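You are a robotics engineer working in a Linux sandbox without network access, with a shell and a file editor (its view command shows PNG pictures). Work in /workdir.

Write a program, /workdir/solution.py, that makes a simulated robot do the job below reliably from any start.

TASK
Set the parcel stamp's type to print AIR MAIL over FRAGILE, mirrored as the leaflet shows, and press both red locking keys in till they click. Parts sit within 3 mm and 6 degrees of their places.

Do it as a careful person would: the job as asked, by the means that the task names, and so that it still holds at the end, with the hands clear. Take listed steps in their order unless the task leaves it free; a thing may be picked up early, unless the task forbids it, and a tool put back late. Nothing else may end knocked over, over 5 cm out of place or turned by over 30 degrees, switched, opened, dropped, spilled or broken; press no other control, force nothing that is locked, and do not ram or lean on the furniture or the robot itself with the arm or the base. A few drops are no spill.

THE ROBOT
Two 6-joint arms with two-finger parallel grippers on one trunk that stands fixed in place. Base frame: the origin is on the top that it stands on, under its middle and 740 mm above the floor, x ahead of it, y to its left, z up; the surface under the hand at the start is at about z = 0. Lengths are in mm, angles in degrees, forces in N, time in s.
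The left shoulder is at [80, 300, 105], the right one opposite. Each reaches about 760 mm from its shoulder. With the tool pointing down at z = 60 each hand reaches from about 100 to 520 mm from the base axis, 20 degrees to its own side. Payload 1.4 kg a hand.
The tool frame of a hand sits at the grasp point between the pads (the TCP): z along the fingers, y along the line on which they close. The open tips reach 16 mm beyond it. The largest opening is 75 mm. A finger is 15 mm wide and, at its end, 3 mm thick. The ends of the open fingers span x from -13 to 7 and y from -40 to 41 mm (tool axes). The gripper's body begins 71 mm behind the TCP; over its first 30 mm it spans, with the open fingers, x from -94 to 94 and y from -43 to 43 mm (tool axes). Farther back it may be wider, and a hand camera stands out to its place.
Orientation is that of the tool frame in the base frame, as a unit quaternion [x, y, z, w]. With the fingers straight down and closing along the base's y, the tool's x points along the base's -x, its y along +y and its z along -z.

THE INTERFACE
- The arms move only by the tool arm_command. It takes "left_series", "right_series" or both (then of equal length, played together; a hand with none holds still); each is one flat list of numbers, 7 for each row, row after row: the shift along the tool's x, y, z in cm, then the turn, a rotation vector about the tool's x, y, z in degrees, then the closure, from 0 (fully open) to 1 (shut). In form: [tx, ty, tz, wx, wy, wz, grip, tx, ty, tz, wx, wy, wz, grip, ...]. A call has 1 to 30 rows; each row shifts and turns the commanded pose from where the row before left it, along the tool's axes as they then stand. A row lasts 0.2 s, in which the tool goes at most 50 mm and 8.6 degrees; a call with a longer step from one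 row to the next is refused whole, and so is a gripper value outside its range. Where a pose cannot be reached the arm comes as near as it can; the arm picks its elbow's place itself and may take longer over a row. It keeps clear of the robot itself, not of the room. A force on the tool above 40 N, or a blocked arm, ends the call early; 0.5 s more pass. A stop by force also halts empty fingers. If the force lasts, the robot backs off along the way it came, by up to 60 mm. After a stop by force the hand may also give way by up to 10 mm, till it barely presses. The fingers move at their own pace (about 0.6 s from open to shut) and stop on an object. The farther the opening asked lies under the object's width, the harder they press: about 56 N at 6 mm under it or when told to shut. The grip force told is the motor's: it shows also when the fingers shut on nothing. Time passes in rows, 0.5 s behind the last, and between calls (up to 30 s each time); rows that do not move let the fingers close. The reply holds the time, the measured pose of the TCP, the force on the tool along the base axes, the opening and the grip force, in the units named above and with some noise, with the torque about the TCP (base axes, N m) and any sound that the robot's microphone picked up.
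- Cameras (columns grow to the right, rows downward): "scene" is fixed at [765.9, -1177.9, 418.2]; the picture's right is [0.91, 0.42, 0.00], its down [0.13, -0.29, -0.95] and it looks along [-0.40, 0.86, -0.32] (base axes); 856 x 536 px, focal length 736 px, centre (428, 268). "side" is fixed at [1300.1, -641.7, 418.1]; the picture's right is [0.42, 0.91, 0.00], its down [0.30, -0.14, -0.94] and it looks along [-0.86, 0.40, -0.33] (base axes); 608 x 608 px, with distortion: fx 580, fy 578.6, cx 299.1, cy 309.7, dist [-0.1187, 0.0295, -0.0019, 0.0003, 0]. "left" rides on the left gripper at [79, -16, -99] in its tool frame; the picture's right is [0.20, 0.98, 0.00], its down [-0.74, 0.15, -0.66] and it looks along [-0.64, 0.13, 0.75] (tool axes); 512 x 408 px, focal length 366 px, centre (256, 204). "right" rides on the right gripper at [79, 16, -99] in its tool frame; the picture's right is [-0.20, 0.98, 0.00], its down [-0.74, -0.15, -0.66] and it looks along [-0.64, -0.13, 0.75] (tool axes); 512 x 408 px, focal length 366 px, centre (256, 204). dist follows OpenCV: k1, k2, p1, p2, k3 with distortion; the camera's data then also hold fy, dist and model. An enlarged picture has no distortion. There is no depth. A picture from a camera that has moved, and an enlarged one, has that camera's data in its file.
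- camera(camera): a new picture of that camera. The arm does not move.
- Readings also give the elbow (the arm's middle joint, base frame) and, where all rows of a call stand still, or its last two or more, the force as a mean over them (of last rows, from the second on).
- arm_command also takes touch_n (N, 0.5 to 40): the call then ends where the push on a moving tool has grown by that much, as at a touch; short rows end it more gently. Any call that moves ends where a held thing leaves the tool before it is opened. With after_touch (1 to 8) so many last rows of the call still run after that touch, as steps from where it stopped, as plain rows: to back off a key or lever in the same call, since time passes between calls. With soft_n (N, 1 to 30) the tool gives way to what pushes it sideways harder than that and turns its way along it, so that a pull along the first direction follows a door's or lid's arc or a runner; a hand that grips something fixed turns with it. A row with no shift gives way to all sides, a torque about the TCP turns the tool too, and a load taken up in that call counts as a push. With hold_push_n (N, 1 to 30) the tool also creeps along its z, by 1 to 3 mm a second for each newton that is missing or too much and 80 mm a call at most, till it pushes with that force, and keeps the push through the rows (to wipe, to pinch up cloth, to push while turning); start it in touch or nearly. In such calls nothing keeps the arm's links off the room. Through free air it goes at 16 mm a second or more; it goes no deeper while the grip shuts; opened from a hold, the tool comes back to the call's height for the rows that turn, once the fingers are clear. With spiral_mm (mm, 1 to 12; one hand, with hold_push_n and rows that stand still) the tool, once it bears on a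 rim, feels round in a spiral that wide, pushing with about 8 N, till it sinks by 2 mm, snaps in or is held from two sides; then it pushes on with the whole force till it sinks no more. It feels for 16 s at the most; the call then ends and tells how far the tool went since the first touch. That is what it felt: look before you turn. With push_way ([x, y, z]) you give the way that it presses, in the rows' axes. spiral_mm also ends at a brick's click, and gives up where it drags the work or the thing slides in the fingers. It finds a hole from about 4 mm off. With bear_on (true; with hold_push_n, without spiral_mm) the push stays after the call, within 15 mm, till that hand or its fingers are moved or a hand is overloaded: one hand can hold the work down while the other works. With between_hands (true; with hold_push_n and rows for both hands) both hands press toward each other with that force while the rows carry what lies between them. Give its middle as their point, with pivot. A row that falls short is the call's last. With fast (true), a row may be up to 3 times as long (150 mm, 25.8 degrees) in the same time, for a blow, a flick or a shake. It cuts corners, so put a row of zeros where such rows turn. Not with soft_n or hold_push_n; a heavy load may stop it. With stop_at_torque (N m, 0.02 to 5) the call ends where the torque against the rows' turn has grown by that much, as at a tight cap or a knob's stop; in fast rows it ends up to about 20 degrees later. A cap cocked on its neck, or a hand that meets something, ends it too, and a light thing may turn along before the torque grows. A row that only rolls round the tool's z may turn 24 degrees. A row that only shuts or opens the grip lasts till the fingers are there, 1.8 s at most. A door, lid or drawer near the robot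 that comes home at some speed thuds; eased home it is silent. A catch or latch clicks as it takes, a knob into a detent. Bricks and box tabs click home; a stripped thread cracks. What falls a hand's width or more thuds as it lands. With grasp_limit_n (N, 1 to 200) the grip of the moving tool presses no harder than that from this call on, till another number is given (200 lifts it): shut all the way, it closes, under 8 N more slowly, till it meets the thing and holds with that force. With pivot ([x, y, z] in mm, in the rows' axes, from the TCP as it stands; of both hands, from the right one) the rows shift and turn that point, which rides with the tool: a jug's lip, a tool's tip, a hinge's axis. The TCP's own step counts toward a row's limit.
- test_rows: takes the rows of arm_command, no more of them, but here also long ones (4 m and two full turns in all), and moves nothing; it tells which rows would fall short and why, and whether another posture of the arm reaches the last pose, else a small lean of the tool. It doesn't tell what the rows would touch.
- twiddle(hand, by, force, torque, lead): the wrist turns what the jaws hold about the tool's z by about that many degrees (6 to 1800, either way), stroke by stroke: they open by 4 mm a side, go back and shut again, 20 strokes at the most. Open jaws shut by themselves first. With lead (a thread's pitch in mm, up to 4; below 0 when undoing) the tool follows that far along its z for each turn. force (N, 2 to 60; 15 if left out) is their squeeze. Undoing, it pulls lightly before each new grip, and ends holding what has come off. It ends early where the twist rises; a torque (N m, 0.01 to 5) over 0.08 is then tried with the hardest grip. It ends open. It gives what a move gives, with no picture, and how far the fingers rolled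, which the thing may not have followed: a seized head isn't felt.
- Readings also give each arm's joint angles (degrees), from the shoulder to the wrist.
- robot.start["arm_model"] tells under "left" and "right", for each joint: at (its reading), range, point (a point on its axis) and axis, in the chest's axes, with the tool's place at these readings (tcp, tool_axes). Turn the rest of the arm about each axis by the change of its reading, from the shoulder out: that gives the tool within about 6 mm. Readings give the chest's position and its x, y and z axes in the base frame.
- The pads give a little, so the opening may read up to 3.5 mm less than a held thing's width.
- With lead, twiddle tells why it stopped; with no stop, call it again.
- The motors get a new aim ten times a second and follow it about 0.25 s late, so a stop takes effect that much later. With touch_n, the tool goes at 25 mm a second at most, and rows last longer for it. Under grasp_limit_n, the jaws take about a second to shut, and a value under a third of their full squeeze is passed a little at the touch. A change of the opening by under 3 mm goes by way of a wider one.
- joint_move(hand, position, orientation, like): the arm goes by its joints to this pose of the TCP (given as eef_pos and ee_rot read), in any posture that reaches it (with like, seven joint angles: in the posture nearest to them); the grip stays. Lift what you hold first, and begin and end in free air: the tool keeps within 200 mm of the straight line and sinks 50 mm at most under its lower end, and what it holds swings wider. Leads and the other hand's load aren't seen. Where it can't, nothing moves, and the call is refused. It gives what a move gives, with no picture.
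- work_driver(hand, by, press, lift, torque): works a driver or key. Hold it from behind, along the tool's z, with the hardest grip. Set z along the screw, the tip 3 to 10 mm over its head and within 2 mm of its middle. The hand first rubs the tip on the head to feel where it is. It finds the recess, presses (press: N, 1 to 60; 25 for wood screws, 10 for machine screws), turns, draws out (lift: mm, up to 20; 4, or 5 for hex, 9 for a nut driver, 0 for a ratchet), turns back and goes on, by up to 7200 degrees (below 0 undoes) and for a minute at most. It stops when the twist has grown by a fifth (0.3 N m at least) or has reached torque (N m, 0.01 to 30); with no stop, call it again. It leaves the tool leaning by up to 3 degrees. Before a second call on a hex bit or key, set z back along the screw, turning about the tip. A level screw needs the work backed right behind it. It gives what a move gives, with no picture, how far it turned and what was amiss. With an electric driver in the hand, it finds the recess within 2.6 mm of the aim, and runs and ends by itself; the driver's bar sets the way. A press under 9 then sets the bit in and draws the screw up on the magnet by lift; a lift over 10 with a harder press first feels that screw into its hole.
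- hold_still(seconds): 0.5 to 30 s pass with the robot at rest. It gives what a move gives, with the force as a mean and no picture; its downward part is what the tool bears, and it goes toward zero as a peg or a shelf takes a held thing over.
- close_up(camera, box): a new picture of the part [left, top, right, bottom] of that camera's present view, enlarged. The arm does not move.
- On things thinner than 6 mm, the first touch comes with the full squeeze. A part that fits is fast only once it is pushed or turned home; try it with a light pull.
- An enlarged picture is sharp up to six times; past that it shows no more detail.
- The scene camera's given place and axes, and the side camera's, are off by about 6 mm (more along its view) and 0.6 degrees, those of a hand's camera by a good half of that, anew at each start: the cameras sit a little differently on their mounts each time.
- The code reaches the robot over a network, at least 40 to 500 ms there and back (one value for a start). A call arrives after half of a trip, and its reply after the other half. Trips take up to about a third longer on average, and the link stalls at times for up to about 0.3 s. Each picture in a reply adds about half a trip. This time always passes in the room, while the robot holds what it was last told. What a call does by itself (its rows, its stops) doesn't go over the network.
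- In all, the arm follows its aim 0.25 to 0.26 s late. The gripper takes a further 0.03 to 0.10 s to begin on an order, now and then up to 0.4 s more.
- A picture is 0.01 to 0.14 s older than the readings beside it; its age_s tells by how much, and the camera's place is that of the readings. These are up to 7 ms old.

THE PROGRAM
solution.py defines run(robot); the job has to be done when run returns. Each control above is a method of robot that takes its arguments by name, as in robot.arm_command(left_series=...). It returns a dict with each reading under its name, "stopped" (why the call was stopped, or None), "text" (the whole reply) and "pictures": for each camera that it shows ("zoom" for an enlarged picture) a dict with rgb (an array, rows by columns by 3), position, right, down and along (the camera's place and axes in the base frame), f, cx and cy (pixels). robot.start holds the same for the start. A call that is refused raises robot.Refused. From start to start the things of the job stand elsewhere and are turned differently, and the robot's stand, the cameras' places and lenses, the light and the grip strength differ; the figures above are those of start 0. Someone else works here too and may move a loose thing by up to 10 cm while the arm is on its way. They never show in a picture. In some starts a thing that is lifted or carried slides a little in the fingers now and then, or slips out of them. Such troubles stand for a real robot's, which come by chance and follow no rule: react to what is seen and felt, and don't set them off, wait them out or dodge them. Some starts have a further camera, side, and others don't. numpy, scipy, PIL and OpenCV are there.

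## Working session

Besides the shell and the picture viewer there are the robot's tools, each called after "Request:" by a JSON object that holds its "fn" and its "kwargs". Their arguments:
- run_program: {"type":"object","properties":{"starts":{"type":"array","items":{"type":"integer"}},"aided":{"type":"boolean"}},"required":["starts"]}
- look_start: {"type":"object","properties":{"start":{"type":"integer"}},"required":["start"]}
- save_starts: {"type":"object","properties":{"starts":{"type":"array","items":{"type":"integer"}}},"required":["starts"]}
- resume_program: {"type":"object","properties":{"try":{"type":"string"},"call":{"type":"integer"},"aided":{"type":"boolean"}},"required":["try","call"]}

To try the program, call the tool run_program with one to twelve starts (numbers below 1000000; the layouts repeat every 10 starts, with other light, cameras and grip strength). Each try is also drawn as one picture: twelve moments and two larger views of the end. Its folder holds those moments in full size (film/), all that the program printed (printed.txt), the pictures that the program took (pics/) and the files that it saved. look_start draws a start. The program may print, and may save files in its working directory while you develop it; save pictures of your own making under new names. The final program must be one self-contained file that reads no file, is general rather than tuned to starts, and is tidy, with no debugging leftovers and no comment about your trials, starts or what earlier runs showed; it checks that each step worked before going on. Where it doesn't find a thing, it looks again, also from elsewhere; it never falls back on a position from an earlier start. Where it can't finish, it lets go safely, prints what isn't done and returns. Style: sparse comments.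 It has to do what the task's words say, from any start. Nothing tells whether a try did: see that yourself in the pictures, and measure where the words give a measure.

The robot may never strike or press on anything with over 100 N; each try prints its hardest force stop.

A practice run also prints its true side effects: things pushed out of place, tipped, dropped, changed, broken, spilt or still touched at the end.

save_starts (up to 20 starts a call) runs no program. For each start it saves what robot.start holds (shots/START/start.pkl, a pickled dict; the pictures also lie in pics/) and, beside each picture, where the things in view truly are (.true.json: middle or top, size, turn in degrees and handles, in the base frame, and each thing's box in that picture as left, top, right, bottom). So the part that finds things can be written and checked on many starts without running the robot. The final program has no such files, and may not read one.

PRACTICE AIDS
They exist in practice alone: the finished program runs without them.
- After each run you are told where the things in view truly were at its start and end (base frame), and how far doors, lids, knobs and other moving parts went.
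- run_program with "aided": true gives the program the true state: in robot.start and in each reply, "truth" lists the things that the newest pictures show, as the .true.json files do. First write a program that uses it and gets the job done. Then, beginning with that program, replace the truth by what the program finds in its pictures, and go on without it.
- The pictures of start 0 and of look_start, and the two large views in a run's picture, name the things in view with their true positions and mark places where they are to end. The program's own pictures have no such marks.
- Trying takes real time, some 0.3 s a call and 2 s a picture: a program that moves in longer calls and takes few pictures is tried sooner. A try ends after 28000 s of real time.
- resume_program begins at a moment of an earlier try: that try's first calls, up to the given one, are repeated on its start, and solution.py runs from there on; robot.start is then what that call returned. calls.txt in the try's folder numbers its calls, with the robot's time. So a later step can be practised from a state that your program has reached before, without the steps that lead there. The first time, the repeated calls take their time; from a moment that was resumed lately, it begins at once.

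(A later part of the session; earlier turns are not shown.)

```bash
cd /workdir; cat src/p91_hand.py
```

```text
# ---------------------------------------------------------------- picking up and putting down

TIP = np.array([1.5, 0, 16])  # the middle of the fingertips' end
FINGER = np.array([(x, 0, z) for z in np.arange(16, -10, -.5) for x in (finger_back(z), 7)])  # its outline
HOVER, RELEASE_OPENING = 45, 31
LOOK_HEIGHTS = (16, 24, 32, HOVER, 75, 110)
SETTING_PITCHES = {1: (24, 16, 32, 6, 40), -1: (0, 12, -12, 24, -24)}  # the camera over the free channel, or the row
FLIPS = ((50, -33), (42, -33), (48, -25), (36, -33))  # pitch on the camera's side, and on the other


def level(v):
    return np.r_[v[:2], 0] / norm(v[:2])


def squared(R):
    """The nearest turn that leaves one axis upright."""
    axis = abs(R[2]).argmax()
    up = R[:, axis] * np.sign(R[2, axis])
    lean = np.cross(up, UP)
    return rot(lean / max(norm(lean), 1e-9) * math.degrees(math.asin(norm(lean)))) @ R


class Grasp:
    """The hand on a resting part. A positive pitch lowers the camera; `release` is the pitch for letting go."""

    def __init__(self, part, closing, pitch, forward=0., rise=0., release=None, final=False, bonus=0., roll=0.):
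        self.part, self.pitch, self.final, self.bonus = part, pitch, final, bonus
        self.release = pitch if release is None else release
        self.closing = level(closing)
        R = np.column_stack([np.cross(self.closing, -UP), self.closing, -UP])
        tip = part.place + forward * R[:, 0] + rise * UP
        R = R @ ry(-pitch) @ rz(roll)
        self.T = pose(R, tip - R @ TIP)
        self.way = (UP - R[:, 2]) / norm(UP - R[:, 2])
        across = abs(R[:, 1] @ part.T[:3, :3])
        self.width, self.skew = across @ part.size, math.degrees(math.acos(min(1, across.max())))
        self.openings, self.loose, self.look = self.width + np.array([16, 10, 5]), False, LOOK_HEIGHTS[0]

    def above(self, distance=None):
        return shift(*self.way * (max(HOVER, self.look) if distance is None else distance)) @ self.T

    def poses(self):
        return [self.T, self.above(15), self.above()]

    def hold(self):
        """The part's pose in the tool's frame."""
        return inv(self.T) @ self.part.T


class Drag(Grasp):
    """The open hand lies flat and rolled, which reaches farthest; its lower fingertip draws a part by its top."""

    def __init__(self, part, sweep, side, turn, pitch, roll, opening, beyond):
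        super().__init__(part, rz(heading(part.place - BASE) + side * turn)[:, 1], pitch, roll=side * roll)
        tip = (part.place + beyond * np.cross(self.closing, UP))[:2]
        corner = 7, -side * (opening / 2 + 3), 16
        self.T[:3, 3] = (*tip, part.corners()[:, 2].max() + 3) - self.T[:3, :3] @ corner
        self.way, self.sweep, self.openings, self.bonus = level(self.way) * .5 + UP, sweep, [opening], beyond / 10

    def poses(self):
        later = [shift(*self.sweep * share - 6 * UP) @ self.T for share in (0, .5, 1)]
        return super().poses() + later + [shift(*self.sweep) @ self.above()]


def setting_grasps(part):
    """Grasps that leave the part's foot free for the channel, and its side free for its neighbour."""
    for T, (side, pitches) in itertools.product(part.frames(), SETTING_PITCHES.items()):
        pitches = [pitch for pitch in pitches if pitch > 0 or part.kind in STROKES]  # else the foot does not show
        for rank, pitch in enumerate(pitches if T[2, 2] > .9 else ()):
            ahead, _, down = ((FINGER - TIP) @ ry(-pitch).T).T
            height = 10.5 + down.max()
            overlap = (-side * ahead[height - down < TYPE_SIZE[2] + LETTER_RISE]).max() - part.size[0] / 2
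            forward = side * max(0, overlap + (2.5 if part.kind == KEY else 1.2))
            yield Grasp(part.at(T), side * T[:3, 1], pitch, forward, height - part.size[2] / 2,
                        final=True, bonus=.15 * side - .07 * rank)


def turning_grasps(part):
    """Grasps from which the part can be tipped so that its face comes nearer to the top."""
    R = part.T[:3, :3]
    faces = [] if R[2, 2] > .5 else [R[:, 2]] if R[2, 2] > -.5 else [R[:, 0], R[:, 1], -R[:, 0], -R[:, 1]]
    for face, (low, high) in itertools.product(faces, FLIPS):
        yield Grasp(part, np.cross(-UP, face), low, release=high, bonus=(low - high) / 80)
        yield Grasp(part, np.cross(UP, face), high, release=low, bonus=(low - high) / 80)


def carrying_grasps(part):
    for axis, side in itertools.product(range(3), (-1, 1)):
        if abs(part.T[2, axis]) < .5:
            for pitch in (10, 25, -5, -20, 38, 46, 52, 56):
                for forward, rise in ((0, 1), (4, 3), (-4, 2), (6, 6))[:4 if pitch > 30 else 3]:
                    yield Grasp(part, side * part.T[:3, axis], pitch, forward, rise, min(pitch, max(pitch - 15, 25)))


def loose_grasps(part):
    """Grasps that are not square to the part. The more askew, the deeper they must be, or they squeeze it out."""
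    outward = heading(part.place - BASE)
    ways = [(turn, pitch, 0) for turn in range(0, 360, 10) for pitch in (-20, 0, 20, 35)]
    ways += itertools.product(range(-30, 31, 5), range(47, 62, 2), (-24, -16, -8, 0, 8, 16, 24, 28, 32))
    for (turn, pitch, roll), (forward, rise) in itertools.product(ways, ((-4, 1), (-4, 5.5), (0, 3), (0, 5.5))):
        grasp = Grasp(part, rz(outward + turn)[:, 1], pitch, forward, rise, roll=roll)
        grasp.loose, grasp.bonus = True, -grasp.skew / 25 - (forward + rise + abs(roll) / 3) / 20
        if abs(wrap(heading(grasp.T[:, 1]) - part.yaw, 90)) + 3 * forward < 18:
            yield grasp


def awkwardness(spots, boxes):
    room, radius = boxes.distance(spots * (1, 1, 0) + (0, 0, 5)), norm(spots[:, :2] - BASE[:2], axis=1)
    return (70 - room).clip(0) / 25 + ((radius - 320) / 120) ** 2


def sweeps(part, boxes):
    """The free ways along the table that bring a far part nearer, the best first."""
    outward, found = part.place - BASE, []
    for turn, length in itertools.product(range(90, 271, 15), (15, 25, 40, 60)):
        path = part.place + np.outer(np.linspace(0, length, 5), rz(heading(outward) + turn)[:, 0])
        room = boxes.distance(path * (1, 1, 0) + (0, 0, 5))
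        gain = -np.diff(awkwardness(path, boxes)).sum() - length / 150
        if norm(outward) > 560 and gain > 0 and room.min() >= min(18, room[0]):
            found.append((gain, path[-1] - path[0]))
    return [sweep for _, sweep in sorted(found, key=lambda f: -f[0])]


def drags(part, boxes):
    for way in itertools.product(
            sweeps(part, boxes)[:3], (1, -1), (-16, -6, 4, 14), (62, 68, 74, 80), (55, 70, 82), (45, 70), (0, 5, 10)):
        yield Drag(part, *way)


class Hand:
    """Gets a part into the grip that suits its place, turning it on the table as often as that takes."""

    def __init__(self, scene):
        self.scene, self.arm = scene, scene.arm
        self.table = np.float32([(0, 0), BASE[:2], scene.stamp[:2, 3]])  # an outline that is sure to be table
        self.grasp = None
        self.mishaps = []  # poses of the tool at which something went wrong

    @contextlib.contextmanager
    def attempt(self, T):
        self.mishaps.append(T)
        yield
        self.mishaps.pop()

    def tried(self, T):
        return sum(math.exp(-norm(gap(T, mishap)) ** 2 / 600) for mishap in self.mishaps)

    def hidden(self, part, T, boxes):
        """How much of a part the camera would not see with the tool at a pose."""
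        view, points = self.arm.imagine(T), part.place + corners((-8, -8, -8), (8, 8, 8))
        return (boxes.screens(view.eye, points) | (abs(view.project(points) - view.c) > view.c - 10).any(1)).mean()

    def confirm(self, part, lenient=False):
        """Measures a part anew, if it shows from here; False if it is gone."""
        self.arm.steady()
        hidden = self.hidden(part, self.arm.T, self.scene.obstacles(part))
        return hidden > .7 or self.scene.reread(part, lenient or hidden > .2)

    def choose_look(self, grasp, boxes):
        """Sets the height for the last look on a grasp's way down, and tells how poor that look will be."""
        poorest = math.inf
        for height in LOOK_HEIGHTS:
            if height / 400 < poorest and (height <= HOVER or self.ease([grasp.above(height)], boxes, grasp.opening)):
                poor = self.hidden(grasp.part, grasp.above(height - 4), boxes) + height / 400
                poorest, grasp.look = min((poorest, grasp.look), (poor, height))
        return poorest

    def ease(self, poses, boxes, opening):
        """From 0 to 2, by the room and the joints' play left in these poses; 0 if one of them cannot be taken."""
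        slack = min(self.arm.slack(T) for T in poses)
        if slack < 1:
            return 0
        balls = hand_balls(opening)
        room = 5
        for T in poses:
            room = min(room, boxes.clearance(ik(T), balls))
            if room < 1:
                return 0
        return min(slack, 15) / 15 + room / 5

    def rate(self, grasp, boxes, slot):
        grasp.ease = 0
        for opening, worth in zip(grasp.openings, (1, .8, .55)) if self.arm.slack(grasp.T) >= 1 else ():
            ease = self.ease(grasp.poses(), boxes, opening) * worth
            if ease > grasp.ease:
                grasp.ease, grasp.opening = ease, opening
            if ease > 1.6:
                break
        if grasp.ease and grasp.final:
            T, pushed = slot @ inv(grasp.hold()), slot @ shift(8) @ inv(grasp.hold())
            ease = self.ease([T, shift(z=35) @ T], boxes, RELEASE_OPENING) if self.arm.slack(pushed) > 1 else 0
            grasp.ease = min(grasp.ease, ease and .6 + ease)
        return grasp.ease

    def useful_grasps(self, part):
        return list(turning_grasps(part)) or (list(setting_grasps(part)) if part.kind else [])

    def tight_drags(self, part, boxes):
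        """The roomiest drags that there are, for a part at the very end of the reach."""
        def cost(x, sweep, side):
            drag = Drag(part, sweep, side, *x)
            poses, balls = drag.poses(), hand_balls(drag.openings[0])
            room = min(min(2 * self.arm.slack(T), boxes.clearance(ik(T), balls)) for T in poses[:1] + poses[3:-1])
            return -min(room, 4) - 4 * drag.bonus

        ranges = (-35, 25), (66, 86), (55, 100), (20, 75), (-6 if part.setbacks > 2 else -4, 4)
        untried = np.roll(sweeps(part, boxes), -2 * max(0, part.setbacks - 3), 0)
        for way in itertools.product(untried[:2], (1, -1)):
            best = differential_evolution(cost, ranges, way, maxiter=25, popsize=6, seed=0, polish=False)
            yield Drag(part, *way, *best.x)

    def plan(self, part, slot, first_rank, inertia):
        """The best way to handle a part, from the most useful rank that has one, and where to let go of it."""
        boxes, here = self.scene.obstacles(part), ik(self.arm.goal)
        self.table = cv2.convexHull(np.float32([*self.table, *(part.place[:2] for part in self.scene.parts)]))[:, 0]

        def merit(grasp):
            tried = self.tried(grasp.T) + (self.tried(slot @ inv(grasp.hold())) if grasp.final else 0)
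            turn = abs(ik(grasp.T) - here).max()
            return grasp.ease + grasp.bonus - inertia * turn - .6 * tried - 2 * self.choose_look(grasp, boxes)

        useful = [] if self.scene.on_stamp(part.place) else self.useful_grasps(part)
        ranks = ((useful, 0), (carrying_grasps(part), 0), (loose_grasps(part), .6), (drags(part, boxes), 0),
                 (self.tight_drags(part, boxes), 0), (loose_grasps(part), 0))
        for rank, (grasps, least_ease) in list(enumerate(ranks))[first_rank:]:
            possible = (g for g in grasps if self.rate(g, boxes, slot) > least_ease and self.tried(g.T) < 1.9)
            ranked = sorted(possible, key=merit, reverse=True)[:40]
            allowed = (g for g in ranked if self.scene.route(g.above(), g.opening, [shift(z=-1.5) @ g.T]))
            for grasp in itertools.islice(allowed, 6):
                if grasp.final or isinstance(grasp, Drag):
                    return grasp, rank
                grasp.rest = self.towing_place(grasp, boxes) if grasp.loose else self.resting_place(grasp, part, slot)
                if grasp.rest is not None:
                    return grasp, rank
        self.mishaps.clear()
        raise Setback("the part is out of reach")

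    def on_table(self, spot, margin):
        return spot[0] > 60 and cv2.pointPolygonTest(self.table, tuple(spot[:2]), True) > margin

    def free_spots(self, boxes, near):
        """Places of bare table, the handiest first."""
        scene = self.scene
        spots = scene.spots[~scene.unseen & (norm(scene.spots - BASE, axis=1) < 540)]
        spots = np.array([spot for spot in spots if self.on_table(spot, 10)] + [near])
        spots = spots[boxes.distance(spots * (1, 1, 0) + (0, 0, 5)) > 32]
        chosen = []
        for spot in spots[np.argsort(norm(spots - near, axis=1) / 250 + awkwardness(spots, boxes))]:
            if all(norm(spot - other) > 55 for other in chosen):
                chosen.append(spot)
        return chosen[:14]

    def resting_place(self, grasp, part, slot, least=0):
        """The tool's pose for putting a part down so that the next grasp is an easy one."""
        hold, boxes, best = grasp.hold(), self.scene.obstacles(part, near=False), (least, None)
        tipped = grasp.T[:3, :3] @ ry(grasp.pitch - grasp.release)
        for count, spot in enumerate(self.free_spots(boxes, grasp.part.place)):
            for turn in sorted(range(-165, 181, 15), key=abs):
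                R = rz(turn) @ tipped
                T = self.over_table(pose(R, spot - R @ hold[:3, 3]), grasp.part.at(hold))
                ease = self.ease([T, shift(z=HOVER) @ T], boxes, grasp.width + 12)
                if ease <= max(0, best[0]):
                    continue
                after = grasp.part.at(pose(squared((T @ hold)[:3, :3]), (T @ hold)[:3, 3]))
                after.T[2, 3] -= after.bottom
                if after.kind is None and after.T[2, 2] > -.5:
                    after.kind = BLANK
                ease = self.next_ease(after, boxes, slot, ease) - abs(turn) / 2000
                if ease > best[0] and self.scene.route(shift(z=25) @ T, grasp.width):
                    best = ease, T
            if best[0] > max(.3, 1.6 - .15 * count):
                break
        return best[1]

    def towing_place(self, grasp, boxes):
        """The tool's pose, turned as it is, for putting a loosely held part down in a handier place."""
        place = grasp.part.place
        spots = place + [rz(turn)[:, 0] * length for turn in range(0, 360, 15) for length in (50, 80, 110, 140)]
        gains = awkwardness(place[None], boxes) - awkwardness(spots, boxes)
        for spot in spots[np.argsort(-gains)][:(gains > 0).sum()]:
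            T = shift(*spot - place) @ grasp.T
            if self.on_table(spot, -25) and boxes.distance(np.array([(*spot[:2], 5)]))[0] > 25:
                if self.ease([T, shift(z=25) @ T], boxes, grasp.opening):
                    return T
        return None

    def next_ease(self, part, boxes, slot, enough):
        grasps, best = self.useful_grasps(part), 0
        for grasp in grasps:
            best = max(best, self.rate(grasp, boxes, slot) + min(0, grasp.bonus))
            if best >= enough:
                break
        return min(best, enough) if grasps else enough

    @staticmethod
    def over_table(T, held):
        """The pose at which a held part just touches the table."""
        return shift(z=-apply(T @ held.T, corners(-held.size / 2, held.size / 2))[:, 2].min()) @ T

    def follow(self, grasp, part):
        """The same grasp on a part that has been measured anew."""
        frame = min(part.frames(), key=lambda T: gap(T, grasp.part.T)[1])
        if gap(frame, grasp.part.T)[1] > 15 or part.kind != grasp.part.kind:
            raise Setback("the part does not lie as it seemed")
        turn = wrap(heading(frame[:3, :3] @ grasp.part.T[:3, :3].T @ grasp.closing) - heading(grasp.closing))
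        move = pose(rz(turn), frame[:3, 3]) @ shift(*-grasp.part.place)
        grasp.T, grasp.part, grasp.closing = move @ grasp.T, part.at(frame), rz(turn) @ grasp.closing

    def find_again(self, part):
        """A close look at a part and at what lies around it."""
        scene, kind = self.scene, part.kind
        found = self.confirm(part)
        if not found:
            scene.lose(part)
        for other in scene.parts:
            if found and other is not part and norm(other.place - part.place) < 50:
                scene.reread(other)
        scene.observe(self.arm.look(), scene.on_stamp(part.place))
        if not found or part not in scene.parts or part.kind != kind:
            raise Setback("the part is not where it was")

    def approach(self, part, slot):
        """Hovers over a part till the plan for it holds in a close look."""
        scene, rank = self.scene, 0
        for looks in range(6):
            grasp, rank = self.plan(part, slot, rank if looks > 1 else 0, (1 + looks ** 2) / 400)
            grasp.part = grasp.part.at(grasp.part.T)
            blind = self.hidden(part, grasp.above(grasp.look), scene.obstacles(part)) > .5
            if blind and not looks and scene.examine(part):
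                if part not in scene.parts:
                    raise Setback("the part is not where it was")
                continue
            distance, angle = gap(self.arm.goal, grasp.above())
            if looks and distance < 14 and angle < 12:
                return grasp
            with self.attempt(grasp.T):
                scene.travel(grasp.above(), grasp.opening)
                self.find_again(part)
        raise Setback("no grasp holds")

    def close_in(self, grasp, part):
        """From the hover down to the part, with a last look on the way."""
        arm = self.arm
        arm.set_jaws(grasp.opening)
        stopped = arm.line(grasp.above(max(32, grasp.look)), 20) or arm.line(grasp.above(grasp.look), 12)
        try:
            if stopped or not self.confirm(part, lenient=True):
                raise Setback(stopped or "the part is not between the fingers")
            self.follow(grasp, part)
            arm.settle(grasp.above(14), 1.5, mm=12)
            if arm.nudge(grasp.T, mm=7) or (arm.T - grasp.T)[:3, 3] @ grasp.way > 7:
                raise Setback("the fingers have landed on something")
        except Setback:
            arm.line(grasp.above())
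            raise
        arm.settle(grasp.T, .8)

    def drag(self, drag, part):
        arm, bearing = self.arm, shift(z=-14) @ self.arm.goal
        stopped = arm.line(bearing, 2) or arm.line(shift(*drag.sweep) @ bearing, 2.5)
        part.T = shift(*drag.sweep) @ part.T
        arm.line(shift(z=HOVER + 10) @ arm.goal, 12)
        if stopped:
            raise Setback(stopped)

    def take(self, grasp, part):
        arm, scene = self.arm, self.scene
        hold = inv(arm.T) @ grasp.part.T
        arm.jaws(0)
        across = abs(hold[1, :3]).argmax()
        narrowest, widest = (part.size.min(), grasp.width) if grasp.loose else (part.size[across],) * 2
        if not narrowest - 3.5 < arm.opening < widest + 2.5:
            arm.jaws(grasp.opening)
            arm.line(grasp.above())
            scene.lose(part)
            raise Setback("the fingers missed the part")
        lean = np.cross(hold[:3, across] * np.sign(hold[1, across]), (0, 1, 0)) * (not grasp.loose)
        part.T = pose(rot(np.degrees(lean)) @ hold[:3, :3], hold[:3, 3] * (1, 0, 1))
        scene.parts.remove(part)
        scene.held, self.grasp, part.seen_from = part, grasp, None
        arm.line(grasp.above(30 if grasp.loose else HOVER), 20)
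        self.check_hold()

    def feel_hold(self):
        if self.arm.opening < 8:
            self.scene.lose(self.scene.held.at(self.arm.T), 200)
            self.scene.held, self.scene.stamp_in_doubt = None, True
            raise Setback("the part slipped out")

    def check_hold(self):
        """Measures how the held part sits; False if the picture does not show that."""
        arm, part = self.arm, self.scene.held
        self.feel_hold()
        if self.grasp.loose:
            return False
        T, quality = fit_held(arm.zoom(apply(arm.T, part.place), 52), self.scene.white, part)
        if quality > 1:
            part.T = T
        return quality > 1

    def put_down(self, T):
        arm, scene = self.arm, self.scene
        scene.travel(shift(z=25) @ T)
        self.check_hold()
        part = scene.held
        T = self.over_table(T, part)
        arm.line(shift(z=-1) @ T, 10)
        self.let_go(max(arm.opening, self.grasp.width) + 12)
        part.T = pose(squared(part.T[:3, :3]), part.place)
        part.T[2, 3] -= part.bottom
        scene.parts.append(part)

    def let_go(self, opening):
        arm, part = self.arm, self.scene.held
        part.T, self.scene.held = arm.T @ part.T, None
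        arm.jaws(opening)
        way = UP - arm.goal[:3, 2]
        arm.line(shift(*way / norm(way) * HOVER) @ arm.goal, 20)

    def lay_aside(self, slot):
        """Puts the held part back on the table."""
        rest = self.resting_place(self.grasp, self.scene.held, slot, least=-1)
        if rest is None:
            raise Setback("no room to put the part down")
        self.put_down(rest)

    def fetch(self, part, slot):
        """One pick: True if the part is now held as it is to be set. One that lies on the stamp goes to the table."""
        grasp = self.approach(part, slot)
        with self.attempt(grasp.T):
            self.close_in(grasp, part)
            (self.drag if isinstance(grasp, Drag) else self.take)(grasp, part)
        if self.scene.held and not grasp.final:
            self.put_down(grasp.rest)
        return grasp.final
```

```bash
cd /workdir; cat src/p93_run.py; cat src/p2_kin.py; cat src/p7_arm.py
```

```text
# ---------------------------------------------------------------- the job

class Unfinished(Exception):
    """The job cannot go on."""


class Job:
    def __init__(self, robot):
        self.arm = Arm(robot)
        self.scene = Scene(self.arm)
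        self.troubles = Setback, robot.Refused, ValueError, cv2.error  # the last two come of fits to useless pictures
        self.hand = self.setter = None
        self.resurveys = 0

    def persist(self, step, tries):
        """Repeats a step till it reports success, and recovers from each setback."""
        troubled = False
        for _ in range(tries):
            try:
                if troubled:
                    self.recover()
                troubled = False
                if step():
                    return True
            except self.troubles:
                troubled = True
        return False

    def recover(self):
        """Gets the hand clear and empty, and the stamp known again."""
        arm, scene = self.arm, self.scene
        if arm.T[2, 3] < 140:
            arm.line(shift(z=25) @ arm.T, 10)
        if scene.held:
            self.hand.feel_hold()
            self.hand.lay_aside(scene.stamp @ slot_of(0, 4))
        if scene.stamp_in_doubt:
            self.setter.review()

    def survey(self):
        scene = self.scene
        if not self.hand:
            scene.find_leaflet(scene.calibrate())
            self.hand = Hand(scene)
            self.setter = Setter(self.hand)
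        while scene.search(3):
            pass
        return True

    def name_blank(self):
        """A block is the blank if it has no letter on any side, or none on top while all letters are found."""
        scene = self.scene
        known = [part.kind for part in scene.parts + scene.set_parts()]
        wanted = [kind for row in TEXT for kind in row if kind in STROKES]
        complete = all(known.count(kind) >= wanted.count(kind) for kind in wanted)
        for part in sorted((part for part in scene.parts if part.kind is None), key=lambda part: -len(part.bare)):
            unseen = part.unseen_faces()
            if not len(unseen) or complete and unseen[0, 2] < .5 and len(part.bare) > 1:
                part.kind = BLANK
                part.face_toward(UP if len(unseen) else -part.T[:3, 2])  # if it was turned, it stood on that side
                return True
        return False

    def find(self, kind):
        """The part to pick next: a stray on the stamp, one of a kind, or a block to turn over for its letter."""
        scene = self.scene
        for _ in range(50):
            strays = [part for part in scene.parts if scene.on_stamp(part.place)]
            if strays:
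                return min(strays, key=lambda part: 300 * part.setbacks + part.place @ scene.stamp[:3, 0])
            alike = [part for part in scene.parts if part.kind == kind]
            if alike:
                return min(alike, key=lambda part: 300 * part.setbacks + norm(part.place - scene.stamp[:3, 3]))
            unread = [part for part in scene.parts if part.kind is None and kind != KEY]
            unread.sort(key=lambda part: (part.setbacks, norm(part.place - self.arm.T[:3, 3])))
            if any(scene.inspect(part) for part in unread) or kind == BLANK and self.name_blank() or scene.search(.3):
                continue
            for part in unread:
                if len(part.unseen_faces()) and part.setbacks < 3:
                    part.face_toward(part.unseen_faces()[0])
                    return part
            if self.resurveys == 3:
                raise Unfinished(f"no {kind} is to be found")
            self.resurveys += 1
            scene.unseen[:] = True
            self.setter.review()
        raise Setback("the search goes on too long")

    def step(self, count):
        """One pick toward the next place in the row; True once the row holds so many parts."""
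        scene, setter, index = self.scene, self.setter, len(self.setter.lineup)
        if index == count:
            return True
        kind, slot = TEXT[setter.row][index], slot_of(setter.row, index)
        part = self.find(kind)
        if part.setbacks > 1:
            scene.examine_around(part)
        if part.setbacks and part in scene.parts:
            scene.examine(part)
        if len(setter.lineup) < index or part not in scene.parts:
            return False
        if kind == KEY and not setter.tight and not scene.on_stamp(part.place):
            setter.tighten()
        part.setbacks += 1
        part.looks = 0
        if self.hand.fetch(part, scene.stamp @ slot):
            with self.hand.attempt(scene.stamp @ slot @ inv(part.T)):
                (setter.set_key if kind == KEY else setter.set_block)(slot)
        part.setbacks -= 1
        return len(setter.lineup) == count

    def lock_row(self):
        self.persist(lambda: any(map(self.setter.lock, (-.5, 2, -3))), 3)

    def loose_keys(self):
        return max(0, len(TEXT) - self.arm.clicks + self.arm.pops)

    def work(self):
        self.arm.park_left()
        self.arm.line(polar(0, 300, 170, 5))
        if not self.persist(self.survey, 4):
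            raise Unfinished("the stamp cannot be found")
        for row, text in enumerate(TEXT):
            self.setter.row, self.arm.latched = row, False
            for count, kind in enumerate(text, 1):
                if not self.persist(lambda: self.step(count), 30):
                    raise Unfinished(f"the {kind} of row {row + 1} cannot be set")
            if not self.persist(self.setter.justify, 3):
                print(f"Row {row + 1} is not evened out.")
            self.lock_row()
        for row in range(len(TEXT)):
            if self.loose_keys():
                self.setter.row, self.arm.latched = row, False
                self.lock_row()

    def withdraw(self):
        """Puts down what the hand holds, and takes it away from the stamp."""
        self.scene.stamp_in_doubt = False
        if self.scene.held:
            self.recover()
        boxes = self.scene.obstacles()
        rests = [polar(azimuth, 320, 190, 22) for azimuth in (-35, -10, 15, -60)]
        rests += [shift(z=rise) @ self.arm.goal for rise in (70, 50, 30)]
        return any(self.scene.roomy(T, boxes) and self.scene.reaches(T) for T in rests)

    def report(self):
        for row, text in enumerate(TEXT):
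            missing = text[len(self.scene.rows[row]):]
            if missing:
                print(f"Row {row + 1} still lacks: {', '.join(missing)}.")
        if self.loose_keys():
            print(f"Keys that have not clicked home: {self.loose_keys()}.")


def run(robot):
    job = Job(robot)
    try:
        job.work()
    except Unfinished as reason:
        print(f"Not done: {reason}.")
    if not job.persist(job.withdraw, 4):
        print("The hand is not withdrawn.")
    job.report()


# ---------------------------------------------------------------- the right arm's build

BASE = np.array([60., -300, 105])
LOW = np.array([-148., -88, 26, -88, 2, -118])  # the elbow is straight at 13.8, and unsteady near that
HIGH = np.array([173., 118, 175, 88, 178, 118])
DOWN = np.diag([-1., 1, -1])
UPPER_ARM, FOREARM, WRIST_DROP = 264, np.array([245., 0, 60]), 74
WRIST_TO_TCP = np.array([44, 0, 166.3])
FULL_OPENING = 75
PARKED = np.array([0., -25, 65, 84, 90, 0])


def chain(q):
    """The tool's pose, and a point on each joint's axis with that axis."""
    yaw = rz(q[0])
    shoulder = BASE + 20 * yaw[:, 0]
    elbow = shoulder + yaw @ ry(q[1])[:, 2] * UPPER_ARM
    knuckle = elbow + yaw @ ry(q[1] + q[2] - 90) @ FOREARM
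    pitch = yaw @ ry(q[1] + q[2] + q[3] - 180)
    wrist = knuckle - WRIST_DROP * pitch[:, 2]
    R = pitch @ rx(90 - q[4]) @ rz(-q[5]) @ DOWN
    points = np.array([BASE, shoulder, elbow, knuckle, wrist, wrist])
    axes = np.array([yaw[:, 2], yaw[:, 1], yaw[:, 1], yaw[:, 1], -pitch[:, 0], R[:, 2]])
    return pose(R, wrist + R @ WRIST_TO_TCP), points, axes


def fk(q):
    return chain(q)[0]


def ik(T):
    """Joint angles for a pose; one out of reach gives angles out of range."""
    wrist = T[:3, 3] - T[:3, :3] @ WRIST_TO_TCP - BASE
    q0 = heading(wrist)
    R = rz(-q0) @ T[:3, :3] @ DOWN
    pitch = math.atan2(R[0, 2], R[2, 2])
    r = math.hypot(*wrist[:2]) - 20 + WRIST_DROP * math.sin(pitch)
    z = wrist[2] + WRIST_DROP * math.cos(pitch)

    def angle(a, b, opposite):
        return math.degrees(math.acos(min(1, max(-1, (a * a + b * b - opposite ** 2) / (2 * a * b)))))

    span, forearm = math.hypot(r, z), math.hypot(*FOREARM)
    q1 = heading((z, r)) - angle(UPPER_ARM, span, forearm)
    q2 = 180 - angle(UPPER_ARM, forearm, span) + heading(FOREARM[::2])
    lean = math.degrees(math.asin(min(1, max(-1, R[1, 2]))))
    return np.array([q0, q1, q2, math.degrees(pitch) + 180 - q1 - q2, 90 + lean, -heading((R[1, 1], R[1, 0]))])


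def polar(azimuth, radius, height, tilt=0, roll=0):
    """A tool pose about the arm's base; a positive tilt points the fingers outward."""
    turn = rz(azimuth)
    return pose(turn @ ry(-tilt) @ DOWN @ rz(roll), turn[:, 0] * radius + (*BASE[:2], height))


def finger_hulls(opening):
    tip = [(7, 0, 16), (7, 3, 16), (-4, 0, 16), (-4, 3, 16), (7, 0, -15), (7, 9, -15), (-33, 0, -15), (-33, 4, -15)]
    root = [(7, 0, -15), (7, 9, -15), (-33, 0, -15), (7, 0, -60), (7, 24, -45), (7, 27, -60),
            (-52, 0, -35), (-52, 12, -35), (-94, 0, -51), (-94, 25, -60)]
    return [(np.array(hull) + (0, opening / 2, 0)) * (1, side, 1) for hull in (tip, root) for side in (-1, 1)]


# ---------------------------------------------------------------- moving and looking

class Setback(Exception):
    """A step went wrong; the job may go on after a new look."""


def closure_for(opening):
    return min(1, max(0, 1 - opening / FULL_OPENING))


def series(path, closure):
    steps = [inv(A) @ B for A, B in zip(path, path[1:])]
    return [float(x) for step in steps for x in (*(step[:3, 3] / 10), *rotvec(step), closure)]


class Arm:
    """The right arm. All poses are true ones, as far as the calibration knows."""

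    def __init__(self, robot):
        self.robot, self.clicks, self.pops, self.latched = robot, 0, 0, False
        self.note(robot.start)
        self.calibration = Calibration(inv(self.told) @ camera_pose(robot.start["pictures"]["right"]))
        self.aim, self.closure, self.open_view = self.told, 0., None

    def note(self, reply):
        self.told = pose(Rotation.from_quat(reply["right_ee_rot"]).as_matrix(), reply["right_eef_pos"])
        self.opening, self.force = reply["right_opening"], np.array(reply["right_wrist_force"])
        for sound in re.findall("snap|click|pop", "".join(re.findall("heard.*", reply.get("text", "")))):
            self.latched = sound != "pop"  # a key that is pushed aside springs out again
            self.clicks += self.latched
            self.pops += not self.latched

    @property
    def T(self):
        return self.calibration.true(self.told)

    @property
    def goal(self):
        return self.calibration.true(self.aim)

    def slack(self, T):
        """Degrees left to the nearest joint limit at a pose."""
        q = ik(T)
        told = q - self.calibration.offsets
        return min((told - LOW).min(), (HIGH - told).min(), q[2] - LOW[2])

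    def aims(self, poses):
        return [fk(ik(T) - self.calibration.offsets) for T in poses]

    def allows(self, poses, opening):
        """Whether the robot would go through these poses; it keeps a wide berth from its own body."""
        path = [self.aim] + self.aims(poses[::-math.ceil(len(poses) / 30)][::-1])
        return "fall short" not in self.robot.test_rows(right_series=series(path, closure_for(opening)))["text"]

    def play(self, poses, **options):
        """Runs through the poses, one to a row; gives the reason if the robot stopped early."""
        aims = self.aims(poses)
        aims = [step for A, B in zip([self.aim] + aims, aims) for step in line_steps(A, B, 49, 8.5)]
        for first in range(0, len(aims), 30):
            path = [self.aim] + aims[first:first + 30]
            reply = self.robot.arm_command(right_series=series(path, self.closure), **options)
            self.note(reply)
            stopped = reply["stopped"] or ("out of reach" if "out of reach" in reply["text"] else None)
            self.aim = self.told if stopped else path[-1]
            if stopped:
                return stopped
        return None

    def line(self, T, mm=40, **options):
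        return self.play(line_steps(self.goal, T, mm) + [T], **options)

    def nudge(self, T, **options):
        """Moves by what is missing to a pose, which makes up for the joints' friction and sag."""
        return self.line(T @ inv(self.T) @ self.goal, **options)

    def settle(self, T, within=.5, tries=3, mm=40):
        """Nudges till the pose is reached, or till something holds the hand back."""
        before = math.inf
        for _ in range(tries):
            miss = max(gap(self.T, T))
            if miss < within or miss > max(2.5, .8 * before) or self.nudge(T, mm=mm):
                break
            before = miss

    def wait(self, seconds):
        self.note(self.robot.hold_still(seconds=seconds))

    def steady(self):
        """Waits while the arm may still swing; a stretched one does so for long."""
        if ik(self.T)[2] < 55:
            self.wait(2)

    def set_jaws(self, opening):
        """The opening for the rows to come."""
        self.closure = closure_for(opening)

    def jaws(self, opening):
        self.set_jaws(opening)
        self.play([self.goal] * 2)

    def park_left(self):
        """Folds the left arm up over its base, before it turns: a wall may stand close by."""
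        start = self.robot.start
        q = ik(pose(Rotation.from_quat(start["left_ee_rot"]).as_matrix(), np.add(start["left_eef_pos"], (0, -600, 0))))
        folded = np.r_[q[0], PARKED[1:]]
        steps = [q] + joint_steps(q, folded) + joint_steps(folded, PARKED)
        self.robot.arm_command(left_series=series([fk(step) for step in steps], 0))

    def look(self, box=None):
        reply = self.robot.camera(camera="right") if box is None else self.robot.close_up(camera="right", box=box)
        view = self.locate(View(reply["pictures"]["right" if box is None else "zoom"], self.opening))
        if box is None and self.opening > 70:
            self.open_view = view
        return view

    def locate(self, view):
        view.T = self.calibration.camera(view)
        view.hand = view.T @ inv(self.calibration.mount)
        view.free = np.ones_like(view.free)
        margin = view.f / 366 * (3 if self.calibration.x.any() else 14)
        for hull in finger_hulls(view.opening) + [corners((-94, -43, -84), (7, 43, -64))]:
            view.hide(apply(view.hand, hull), margin)
        return view

    def imagine(self, T):
        """The frame of the wide picture that the open hand would take at a pose."""
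        view = copy.copy(self.open_view)
        view.T = T @ self.calibration.mount
        return view

    def zoom(self, point, span):
        """An enlarged picture, `span` mm high, around a point."""
        view = self.imagine(self.T)
        size = np.array(view.free.shape[::-1])
        half = size * min(.5, max(1 / 12, span * view.scale(point) / size[1] / 2))
        middle = np.clip(view.project(point) + .5, half, size - half)
        return self.look([float(x) for x in np.clip(np.r_[middle - half, middle + half], 0, np.tile(size, 2))])
```

```bash
cd /workdir; cat dev/far.py dev/t_far14.py dev/ck.py dev/build.py; ls runs | tail -30; ls runs/056_start162 | head -40
```

```text
def _work(s):
    s.arm.park_left(); s.arm.line(polar(0, 300, 170, 5))
    s.persist(s.survey, 4)
    far=max((p for p in s.scene.parts if p.kind not in ('T','Y','P')),key=lambda p:norm(p.place-BASE))
    kind=far.kind
    note('FAR',pdesc(far))
    def go():
        c=[p for p in s.scene.parts if p.kind==kind or p.kind is None and norm(p.place-BASE)>600]
        c=[p for p in c if norm(p.place-BASE)>560]
        if not c:
            if not s.scene.search(.3): raise Unfinished('lost')
            return False
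        p=max(c,key=lambda p:norm(p.place-BASE))
        try:
            if p.setbacks and s.scene.examine(p) and p not in s.scene.parts: return False
            p.setbacks+=1; p.looks=0
            s.hand.fetch(p,s.scene.stamp@slot_of(0,2))
            p.setbacks-=1
        except s.troubles as e:
            note('!! SETBACK',e)
            if not isinstance(e,Setback): import traceback; note('BUG',traceback.format_exc()[-700:])
            raise
        return s.scene.held is not None or norm(p.place-BASE)<600
    print('FARDONE',s.persist(go,12))
Job.work=_work
Job.report=lambda s:None
def _tr(s):
    t=Dbg.truth
    t=t.get('things',t) if isinstance(t,dict) else t
    return [(x['name'][:9],x['centre']) for x in t if x['centre'][0]>640] if t else None
_drag=Hand.drag
def _d(s,g,p):
    note('DRAGAT',pdesc(p),'spares',[pdesc(o) for o in s.scene.parts if o is not p and norm(o.place-p.place)<170],'tip-part',(apply(s.arm.T,(7,np.sign(-s.arm.T[2,1])*(g.opening/2+3),16))-p.place).round(1),_tr(s))
    _line=Arm.line
    def ln(a,T,*x,**k):
        r=_line(a,T,*x,**k); note('  line',(apply(a.T,(7,np.sign(-a.T[2,1])*(g.opening/2+3),16))-g.part.place).round(1),'F',a.force.round(),ik(a.T).round()); return r
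    Arm.line=ln
    try: _drag(s,g,p)
    finally: Arm.line=_line
Hand.drag=_d
from ck import *
j=loadck('../runs/053_start122/ck_0153.z'); sc=j.scene; h=j.hand; arm=sc.arm
for p in sc.parts:
    p.seen_from=None
    if p.kind=='Y':
        p.seen_from=np.array([400,-300,270.]); sc.ground(p); print(pdesc(p))
R=max([p for p in sc.parts if p.kind=='R'],key=lambda p:p.place[0]); R.T[:3,3]=(797,-529,10.5)
boxes=sc.obstacles(R); print(len(sweeps(R,boxes)),np.roll([],-2,0)[:2])
print('grid',[(round(d.bonus,1),round(e,1)) for d in drags(R,boxes) for e in [h.rate(d,boxes,None)] if e][:8])
for R.setbacks in (1,4,5,6,7,8):
    t=time.time(); print(R.setbacks,[(round(wrap(heading(d.sweep)-heading(R.place-BASE))),round(norm(d.sweep)),round(d.bonus*10),round(h.rate(d,boxes,None),1)) for d in h.tight_drags(R,boxes)],round(time.time()-t))
from lib import *
import zlib,io
class FakeRobot:
    class Refused(Exception): pass
def loadck(path):
    class U(pickle.Unpickler):
        def persistent_load(s,n): return FakeRobot if n=='robot' else FakeRobot.Refused if n=='Refused' else None if n=='none' else globals()[n]
    obj,calls=U(io.BytesIO(zlib.decompress(open(path,'rb').read()))).load(); return obj
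def pdesc(p):
    up=abs(p.T[2,:3]).argmax()
    return f"{p.kind}@{p.place.round().astype(int).tolist()} {'xyz'[up]}{'+' if p.T[2,up]>0 else '-'} yaw{heading(p.T[:,0 if up else 1]):.0f}"
import sys,glob,base64
args=sys.argv[1:]; ck=[a for a in args if a.endswith('.z')]
parts=sorted(glob.glob('/workdir/src/p[0-9]*.py'))+['/workdir/dev/'+a for a in args if a not in ck]
s=''.join(open(p).read() for p in parts)
if ck: s+='\nSTATE="%s"\n'%base64.b64encode(open(ck[0],'rb').read()).decode()
compile(s,'solution.py','exec'); open('/workdir/solution.py','w').write(s)
053_start126
053_start127
053_start128
053_start129
054_start130
054_start131
054_start132
054_start133
054_start134
054_start135
054_start136
054_start137
054_start138
054_start139
055_start1002
055_start1012
055_start1022
055_start1032
055_start1042
055_start132
056_start140
056_start141
056_start142
056_start144
056_start146
056_start147
056_start149
056_start152
056_start162
056_start172
calls.txt
ck_0157.z
film
film.png
log.pkl
notes.txt
pics
printed.txt
solution.py
```

```bash
cd /workdir; n=$(grep -n "DRAG\|Drag" runs/056_start162/notes.txt | head -3); echo "$n"; wc -l runs/056_start162/notes.txt; tail -130 runs/056_start162/notes.txt | cut -c1-260 | head -75
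```

```text
173:[154 c640 56s] plan R rank3 final=False b1.00 p80>80 o70 e0.4 look16 DRAG -135 L60 turn4 [-20.  81.  27.  -8.  83.  54.]
175:[156 c646 58s] plan R rank3 final=False b1.00 p80>80 o70 e0.9 look16 DRAG -135 L60 turn4 [-20.  78.  32. -10.  83.  54.]
180:[157 c660 68s] plan R rank3 final=False b1.00 p74>74 o70 e2.0 look16 DRAG -135 L60 turn4 [-24.  64.  54. -12.  83.  53.]
515 runs/056_start162/notes.txt
[240 c1063 309s] reread True key@[819, -278, 7] x- yaw127 0.0
[240 c1063 309s] examine True key@[819, -278, 7] x- yaw127
[240 c1063 323s] ! plan the part is out of reach
[240 c1063 323s] !! SETBACK the part is out of reach
[240 c1063 323s] recover None
[240 c1063 323s] find key key@[819, -278, 7] x- yaw127
[240 c1063 323s] examine_around key@[819, -278, 7] x- yaw127
[241 c1066 324s] reread True key@[817, -277, 7] x- yaw127 0.0
[241 c1066 324s] examine True key@[817, -277, 7] x- yaw127
[241 c1066 338s] ! plan the part is out of reach
[241 c1066 338s] !! SETBACK the part is out of reach
[241 c1066 338s] recover None
[241 c1066 338s] find key key@[817, -277, 7] x- yaw127
[241 c1066 338s] examine_around key@[817, -277, 7] x- yaw127
[242 c1069 338s] reread True key@[819, -278, 7] x- yaw126 0.0
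[242 c1069 338s] examine True key@[819, -278, 7] x- yaw126
[242 c1069 352s] ! plan the part is out of reach
[242 c1069 352s] !! SETBACK the part is out of reach
[242 c1070 352s] recover None
[242 c1070 352s] find key key@[819, -278, 7] x- yaw126
[242 c1070 352s] examine_around key@[819, -278, 7] x- yaw126
[243 c1073 352s] reread True key@[817, -277, 7] x- yaw126 0.0
[243 c1073 352s] examine True key@[817, -277, 7] x- yaw126
[243 c1073 366s] ! plan the part is out of reach
[243 c1073 366s] !! SETBACK the part is out of reach
[243 c1073 366s] recover None
[243 c1073 366s] find key key@[817, -277, 7] x- yaw126
[243 c1073 366s] examine_around key@[817, -277, 7] x- yaw126
[244 c1076 367s] reread True key@[817, -278, 7] x- yaw127 0.0
[244 c1076 367s] examine True key@[817, -278, 7] x- yaw127
[244 c1076 381s] ! plan the part is out of reach
[244 c1076 381s] !! SETBACK the part is out of reach
[244 c1076 381s] recover None
[244 c1076 381s] find key key@[817, -278, 7] x- yaw127
[244 c1076 381s] examine_around key@[817, -278, 7] x- yaw127
[245 c1079 381s] reread True key@[817, -280, 7] x- yaw127 0.0
[245 c1079 381s] examine True key@[817, -280, 7] x- yaw127
[245 c1080 395s] plan key rank4 final=False b-0.54 p76>76 o72 e0.5 look16 DRAG -165 L15 turn12 [-5. 80. 28. -4. 71. 69.]
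[246 c1083 396s] reread True key@[820, -279, 7] x- yaw126 0.0
[246 c1083 396s] examine True key@[820, -279, 7] x- yaw126
[246 c1083 409s] ! plan the part is out of reach
[246 c1083 409s] !! SETBACK the part is out of reach
[246 c1083 409s] recover None
[246 c1083 409s] find key key@[820, -279, 7] x- yaw126
[246 c1083 409s] examine_around key@[820, -279, 7] x- yaw126
[247 c1086 410s] reread True key@[817, -278, 7] x- yaw126 0.0
[247 c1086 410s] examine True key@[817, -278, 7] x- yaw126
[247 c1086 424s] ! plan the part is out of reach
[247 c1086 424s] !! SETBACK the part is out of reach
[247 c1086 424s] recover None
[247 c1086 424s] find key key@[817, -278, 7] x- yaw126
[247 c1086 424s] examine_around key@[817, -278, 7] x- yaw126
[248 c1089 424s] reread True key@[818, -277, 7] x- yaw127 0.0
[248 c1089 424s] examine True key@[818, -277, 7] x- yaw127
[248 c1089 438s] ! plan the part is out of reach
[248 c1089 438s] !! SETBACK the part is out of reach
[248 c1089 438s] recover None
[248 c1089 438s] find key key@[818, -277, 7] x- yaw127
[248 c1089 438s] examine_around key@[818, -277, 7] x- yaw127
[249 c1092 439s] reread True key@[819, -277, 7] x- yaw127 0.0
[249 c1092 439s] examine True key@[819, -277, 7] x- yaw127
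[249 c1092 453s] ! plan the part is out of reach
[249 c1092 453s] !! SETBACK the part is out of reach
[249 c1092 453s] recover None
[249 c1092 453s] find key key@[819, -277, 7] x- yaw127
[249 c1092 453s] examine_around key@[819, -277, 7] x- yaw127
[250 c1095 453s] reread True key@[819, -277, 7] x- yaw127 0.0
[250 c1095 453s] examine True key@[819, -277, 7] x- yaw127
[250 c1095 467s] ! plan the part is out of reach
[250 c1095 467s] !! SETBACK the part is out of reach
[250 c1095 467s] recover None
[250 c1095 467s] find key key@[819, -277, 7] x- yaw127
[250 c1095 467s] examine_around key@[819, -277, 7] x- yaw127
[251 c1098 467s] reread True key@[817, -278, 7] x- yaw126 0.0
[251 c1098 467s] examine True key@[817, -278, 7] x- yaw126
```

```bash
cd /workdir; cat dev/watch.py; sed -n 1,80p dev/dbg.py
```

```text
watch(Scene,'reread',lambda s,r,p,*a,**k:(r,pdesc(p),round(p.bottom,1)))
watch(Scene,'lose',lambda s,r,p,*a:(pdesc(p),))
watch(Scene,'examine',lambda s,r,p,n=None:n is None and (r,pdesc(p)))
watch(Scene,'inspect',lambda s,r,p:r and (pdesc(p),sorted(p.bare)))
watch(Setter,'review',lambda s,r:(s.scene.stamp[:3,3].round(1),[len(r) for r in s.scene.rows],[pdesc(p) for p in s.scene.parts if s.scene.on_stamp(p.place)]))
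watch(Setter,'tighten')
_push=Setter.push
def _pu(s,d):
    T=s.arm.T; c=Dbg.calls; _push(s,d); note('push',d,'went',(s.arm.T-T)[:3,3]@s.stamp[:3,:3],'calls',Dbg.calls-c,'F',(s.arm.force@s.stamp[:3,:3]).round())
Setter.push=_pu
def _pl(s,r,p,*a):
    g=r[0]
    return (p.kind,f'rank{r[1]} final={g.final} b{g.bonus:.2f} p{g.pitch:.0f}>{g.release:.0f} o{g.opening:.0f} e{g.ease:.1f} look{g.look}'+(f' LOOSE skew{g.skew:.0f} {ik(g.T).round()} {(g.rest-g.T)[:2,3].round()}' if g.loose else f' DRAG {wrap(heading(g.sweep)-heading(p.place-BASE)):.0f} L{norm(g.sweep):.0f} turn{wrap(heading(g.closing)-90-heading(p.place-BASE)):.0f} {ik(g.T).round()}' if isinstance(g,Drag) else ''))
watch(Hand,'plan',_pl)
watch(Hand,'drag',lambda s,r,g,p:(pdesc(p),'r',round(norm((p.place-BASE)[:2]))))
Dbg.q=[0]
def _wrap(name,pick):
    f=globals()[name]
    def g(*a,**k):
        r=f(*a,**k); Dbg.q.append(pick(r)); return r
    globals()[name]=g
_wrap('fit_held',lambda r:r[1]); _wrap('fit_rails',lambda r:r.quality())
_fc=fit_cuboid
def fit_cuboid(*a,**k):
    r=_fc(*a,**k); Dbg.fits=getattr(Dbg,'fits',[])[-3:]+[r]; return r
watch(Hand,'check_hold',lambda s,q,*a:(Dbg.q[-1],s.arm.opening,s.scene.held.place.round(1),np.degrees(np.arcsin((s.arm.T@s.scene.held.T)[2,:3].clip(-1,1))).round()))
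watch(Setter,'press',lambda s,h,T:(T[:2,3].round(1),'h',h,s.held_at()[:2,3].round(1),'F',s.arm.force[2]))
watch(Setter,'measure',lambda s,v,*a:(bool(v),Dbg.q[-1],apply(inv(Dbg.S0),s.stamp[:3,3]).round(1),heading(s.stamp[:,0]),'side%+.0f'%-(level(s.arm.T[:3,0])@s.stamp[:3,0])))
watch(Setter,'slide',lambda s,r,x:(x,s.held_at()[:3,3].round(1),'F',(s.arm.force@s.stamp[:3,:3]).round()))
def _sf(s,r,v,p):
    f=max(Dbg.fits,key=Fit.quality); return (p.kind,str(r),(apply(inv(s.stamp),f.T[:3,3])-p.place).round(1),'q',f.quality())
watch(Setter,'stands',_sf)
watch(Setter,'justify',lambda s,r,*a:(str(r),))
watch(Setter,'sink',lambda s,r,d:None)
watch(Scene,'travel',lambda s,r,*a,**k:None)
watch(Hand,'put_down',lambda s,r,T:(pdesc(s.scene.parts[-1]),))
watch(Setter,'lock',lambda s,r,*a:(str(r),a,s.arm.force.round()))
watch(Job,'find',lambda s,r,k:(k,pdesc(r)))
watch(Job,'recover')
def _sv(s,r):
    Dbg.S0=s.scene.stamp; checkpoint(s); return [pdesc(p) for p in s.scene.parts]
watch(Job,'survey',_sv)
_step=Job.step
def _st(s,*a):
    try: return _step(s,*a)
    except s.troubles as e:
        note('!! SETBACK',e)
        if not isinstance(e,Setback): import traceback; note('BUG',traceback.format_exc()[-700:])
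        raise
Job.step=_st
_note=Arm.note
def _nt(s,r):
    _note(s,r)
    if r.get('stopped'): note('STOP',r['stopped'][:110])
    for l in r.get('text','').splitlines():
        if not l.startswith(('head','left','right_','right joints','stop','chest','clock')) and l.strip() and 'pic' not in l and (l!=getattr(Dbg,'last',0) or 'heard' in l): note('TEXT',l[:150]); Dbg.last=l
Arm.note=_nt
_allows=Arm.allows
def _al(s,*a):
    r=_allows(s,*a)
    if not r: note('refused',Dbg.text[:260].replace('\n',' '))
    return r
Arm.allows=_al
_run=run
def run(robot):
    _init=Job.__init__
    def init(s,r): _init(s,r); Dbg.job=s
    Job.__init__=init
    try: _run(Spy(robot))
    finally: dump(Dbg.job.scene); note('END'); print('END',[len(r) for r in Dbg.job.scene.rows],'loose',Dbg.job.loose_keys(),'clicks',Dbg.job.arm.clicks,'setbacks',open('notes.txt').read().count('SETBACK'))
_ci=Hand.close_in
def _c(s,g,p):
    n=Dbg.calls; _ci(s,g,p); note('close_in calls',Dbg.calls-n,'miss',((s.arm.T-g.T)[:3,3]@g.T[:3,:3]).round(1))
Hand.close_in=_c
_gr=Scene.ground
def _g(s,p):
    a=p.place.copy(); _gr(s,p)
    if p in s.parts and norm(p.place-a)>1: note('RELEVEL',pdesc(p),'from',a.round())
Scene.ground=_g
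watch(Scene,'examine_around',lambda s,r,p:(pdesc(p),))


import pickle,time
NOTES=open('notes.txt','w')
class Dbg:
    LOG=[]; tag=None; t0=0; truth={}
def note(*a):
    print(f'[{len(Dbg.LOG)} c{Dbg.calls} {time.process_time()-Dbg.t0:.0f}s]',*[np.round(x,2) if isinstance(x,(np.ndarray,float,np.floating)) else x for x in a],file=NOTES,flush=True)
class Spy:
    def __init__(s,robot): s.r=robot; s.start=robot.start; s.Refused=robot.Refused; Dbg.calls=0; Dbg.t0=time.process_time()
    def __getattr__(s,k):
        f=getattr(s.r,k)
        def g(**kw):
            Dbg.calls+=1; r=f(**kw)
            Dbg.text=r.get('text','')
            if k not in ('arm_command','hold_still') and 'heard' in Dbg.text: note('HEARD IN',k,re.findall('heard.*',Dbg.text))
            if r.get('truth'): Dbg.truth=r['truth']
            return r
        return g
_look=Arm.look
def _lk(s,box=None):
    v=_look(s,box); Dbg.LOG.append(dict(T=v.T,told=v.told,open=v.opening,tag=Dbg.tag,hand=v.hand,call=Dbg.calls)); return v
Arm.look=_lk
def pdesc(p):
    up=abs(p.T[2,:3]).argmax()
    return f"{p.kind}@{p.place.round().astype(int).tolist()} {'xyz'[up]}{'+' if p.T[2,up]>0 else '-'} yaw{heading(p.T[:,0 if up else 1]):.0f}"
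def dump(sc,name='log.pkl'):
    arm=sc.arm
    pickle.dump(dict(log=Dbg.LOG,white=sc.white,stamp=sc.stamp,leaflet=sc.leaflet,x=arm.calibration.x,mount=arm.calibration.mount,trays=sc.trays,green=sc.green,unseen=sc.unseen,parts=[(p.kind,p.T,p.bare) for p in sc.parts]),open(name,'wb'))
import io,base64,zlib
class _P(pickle.Pickler):
    def persistent_id(s,o):
        if isinstance(o,Spy): return 'robot'
        if isinstance(o,type) and o.__name__=='Refused': return 'Refused'
        if isinstance(o,type) and globals().get(o.__name__) is o and o.__module__==Spy.__module__: return o.__name__
        if isinstance(o,np.ndarray) and o.ndim==3 and o.shape[:2]==(408,512): return 'none'
def checkpoint(obj):
    f=io.BytesIO(); _P(f,4).dump((obj,Dbg.calls)); open(f'ck_{Dbg.calls:04d}.z','wb').write(zlib.compress(f.getvalue()))
def restore(robot):
    class U(pickle.Unpickler):
        def persistent_load(s,n): return robot if n=='robot' else robot.Refused if n=='Refused' else None if n=='none' else globals()[n]
    obj,Dbg.calls=U(io.BytesIO(zlib.decompress(base64.b64decode(STATE)))).load(); return obj
STATE=None
def watch(cls,name,fmt=None):
    f=getattr(cls,name)
    def g(s,*a,**k):
        try: r=f(s,*a,**k)
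        except Setback as e: note('!',name,e); raise
        x=fmt(s,r,*a,**k) if fmt else [r]
        if x: note(name,*x)
        return r
    setattr(cls,name,g)
```

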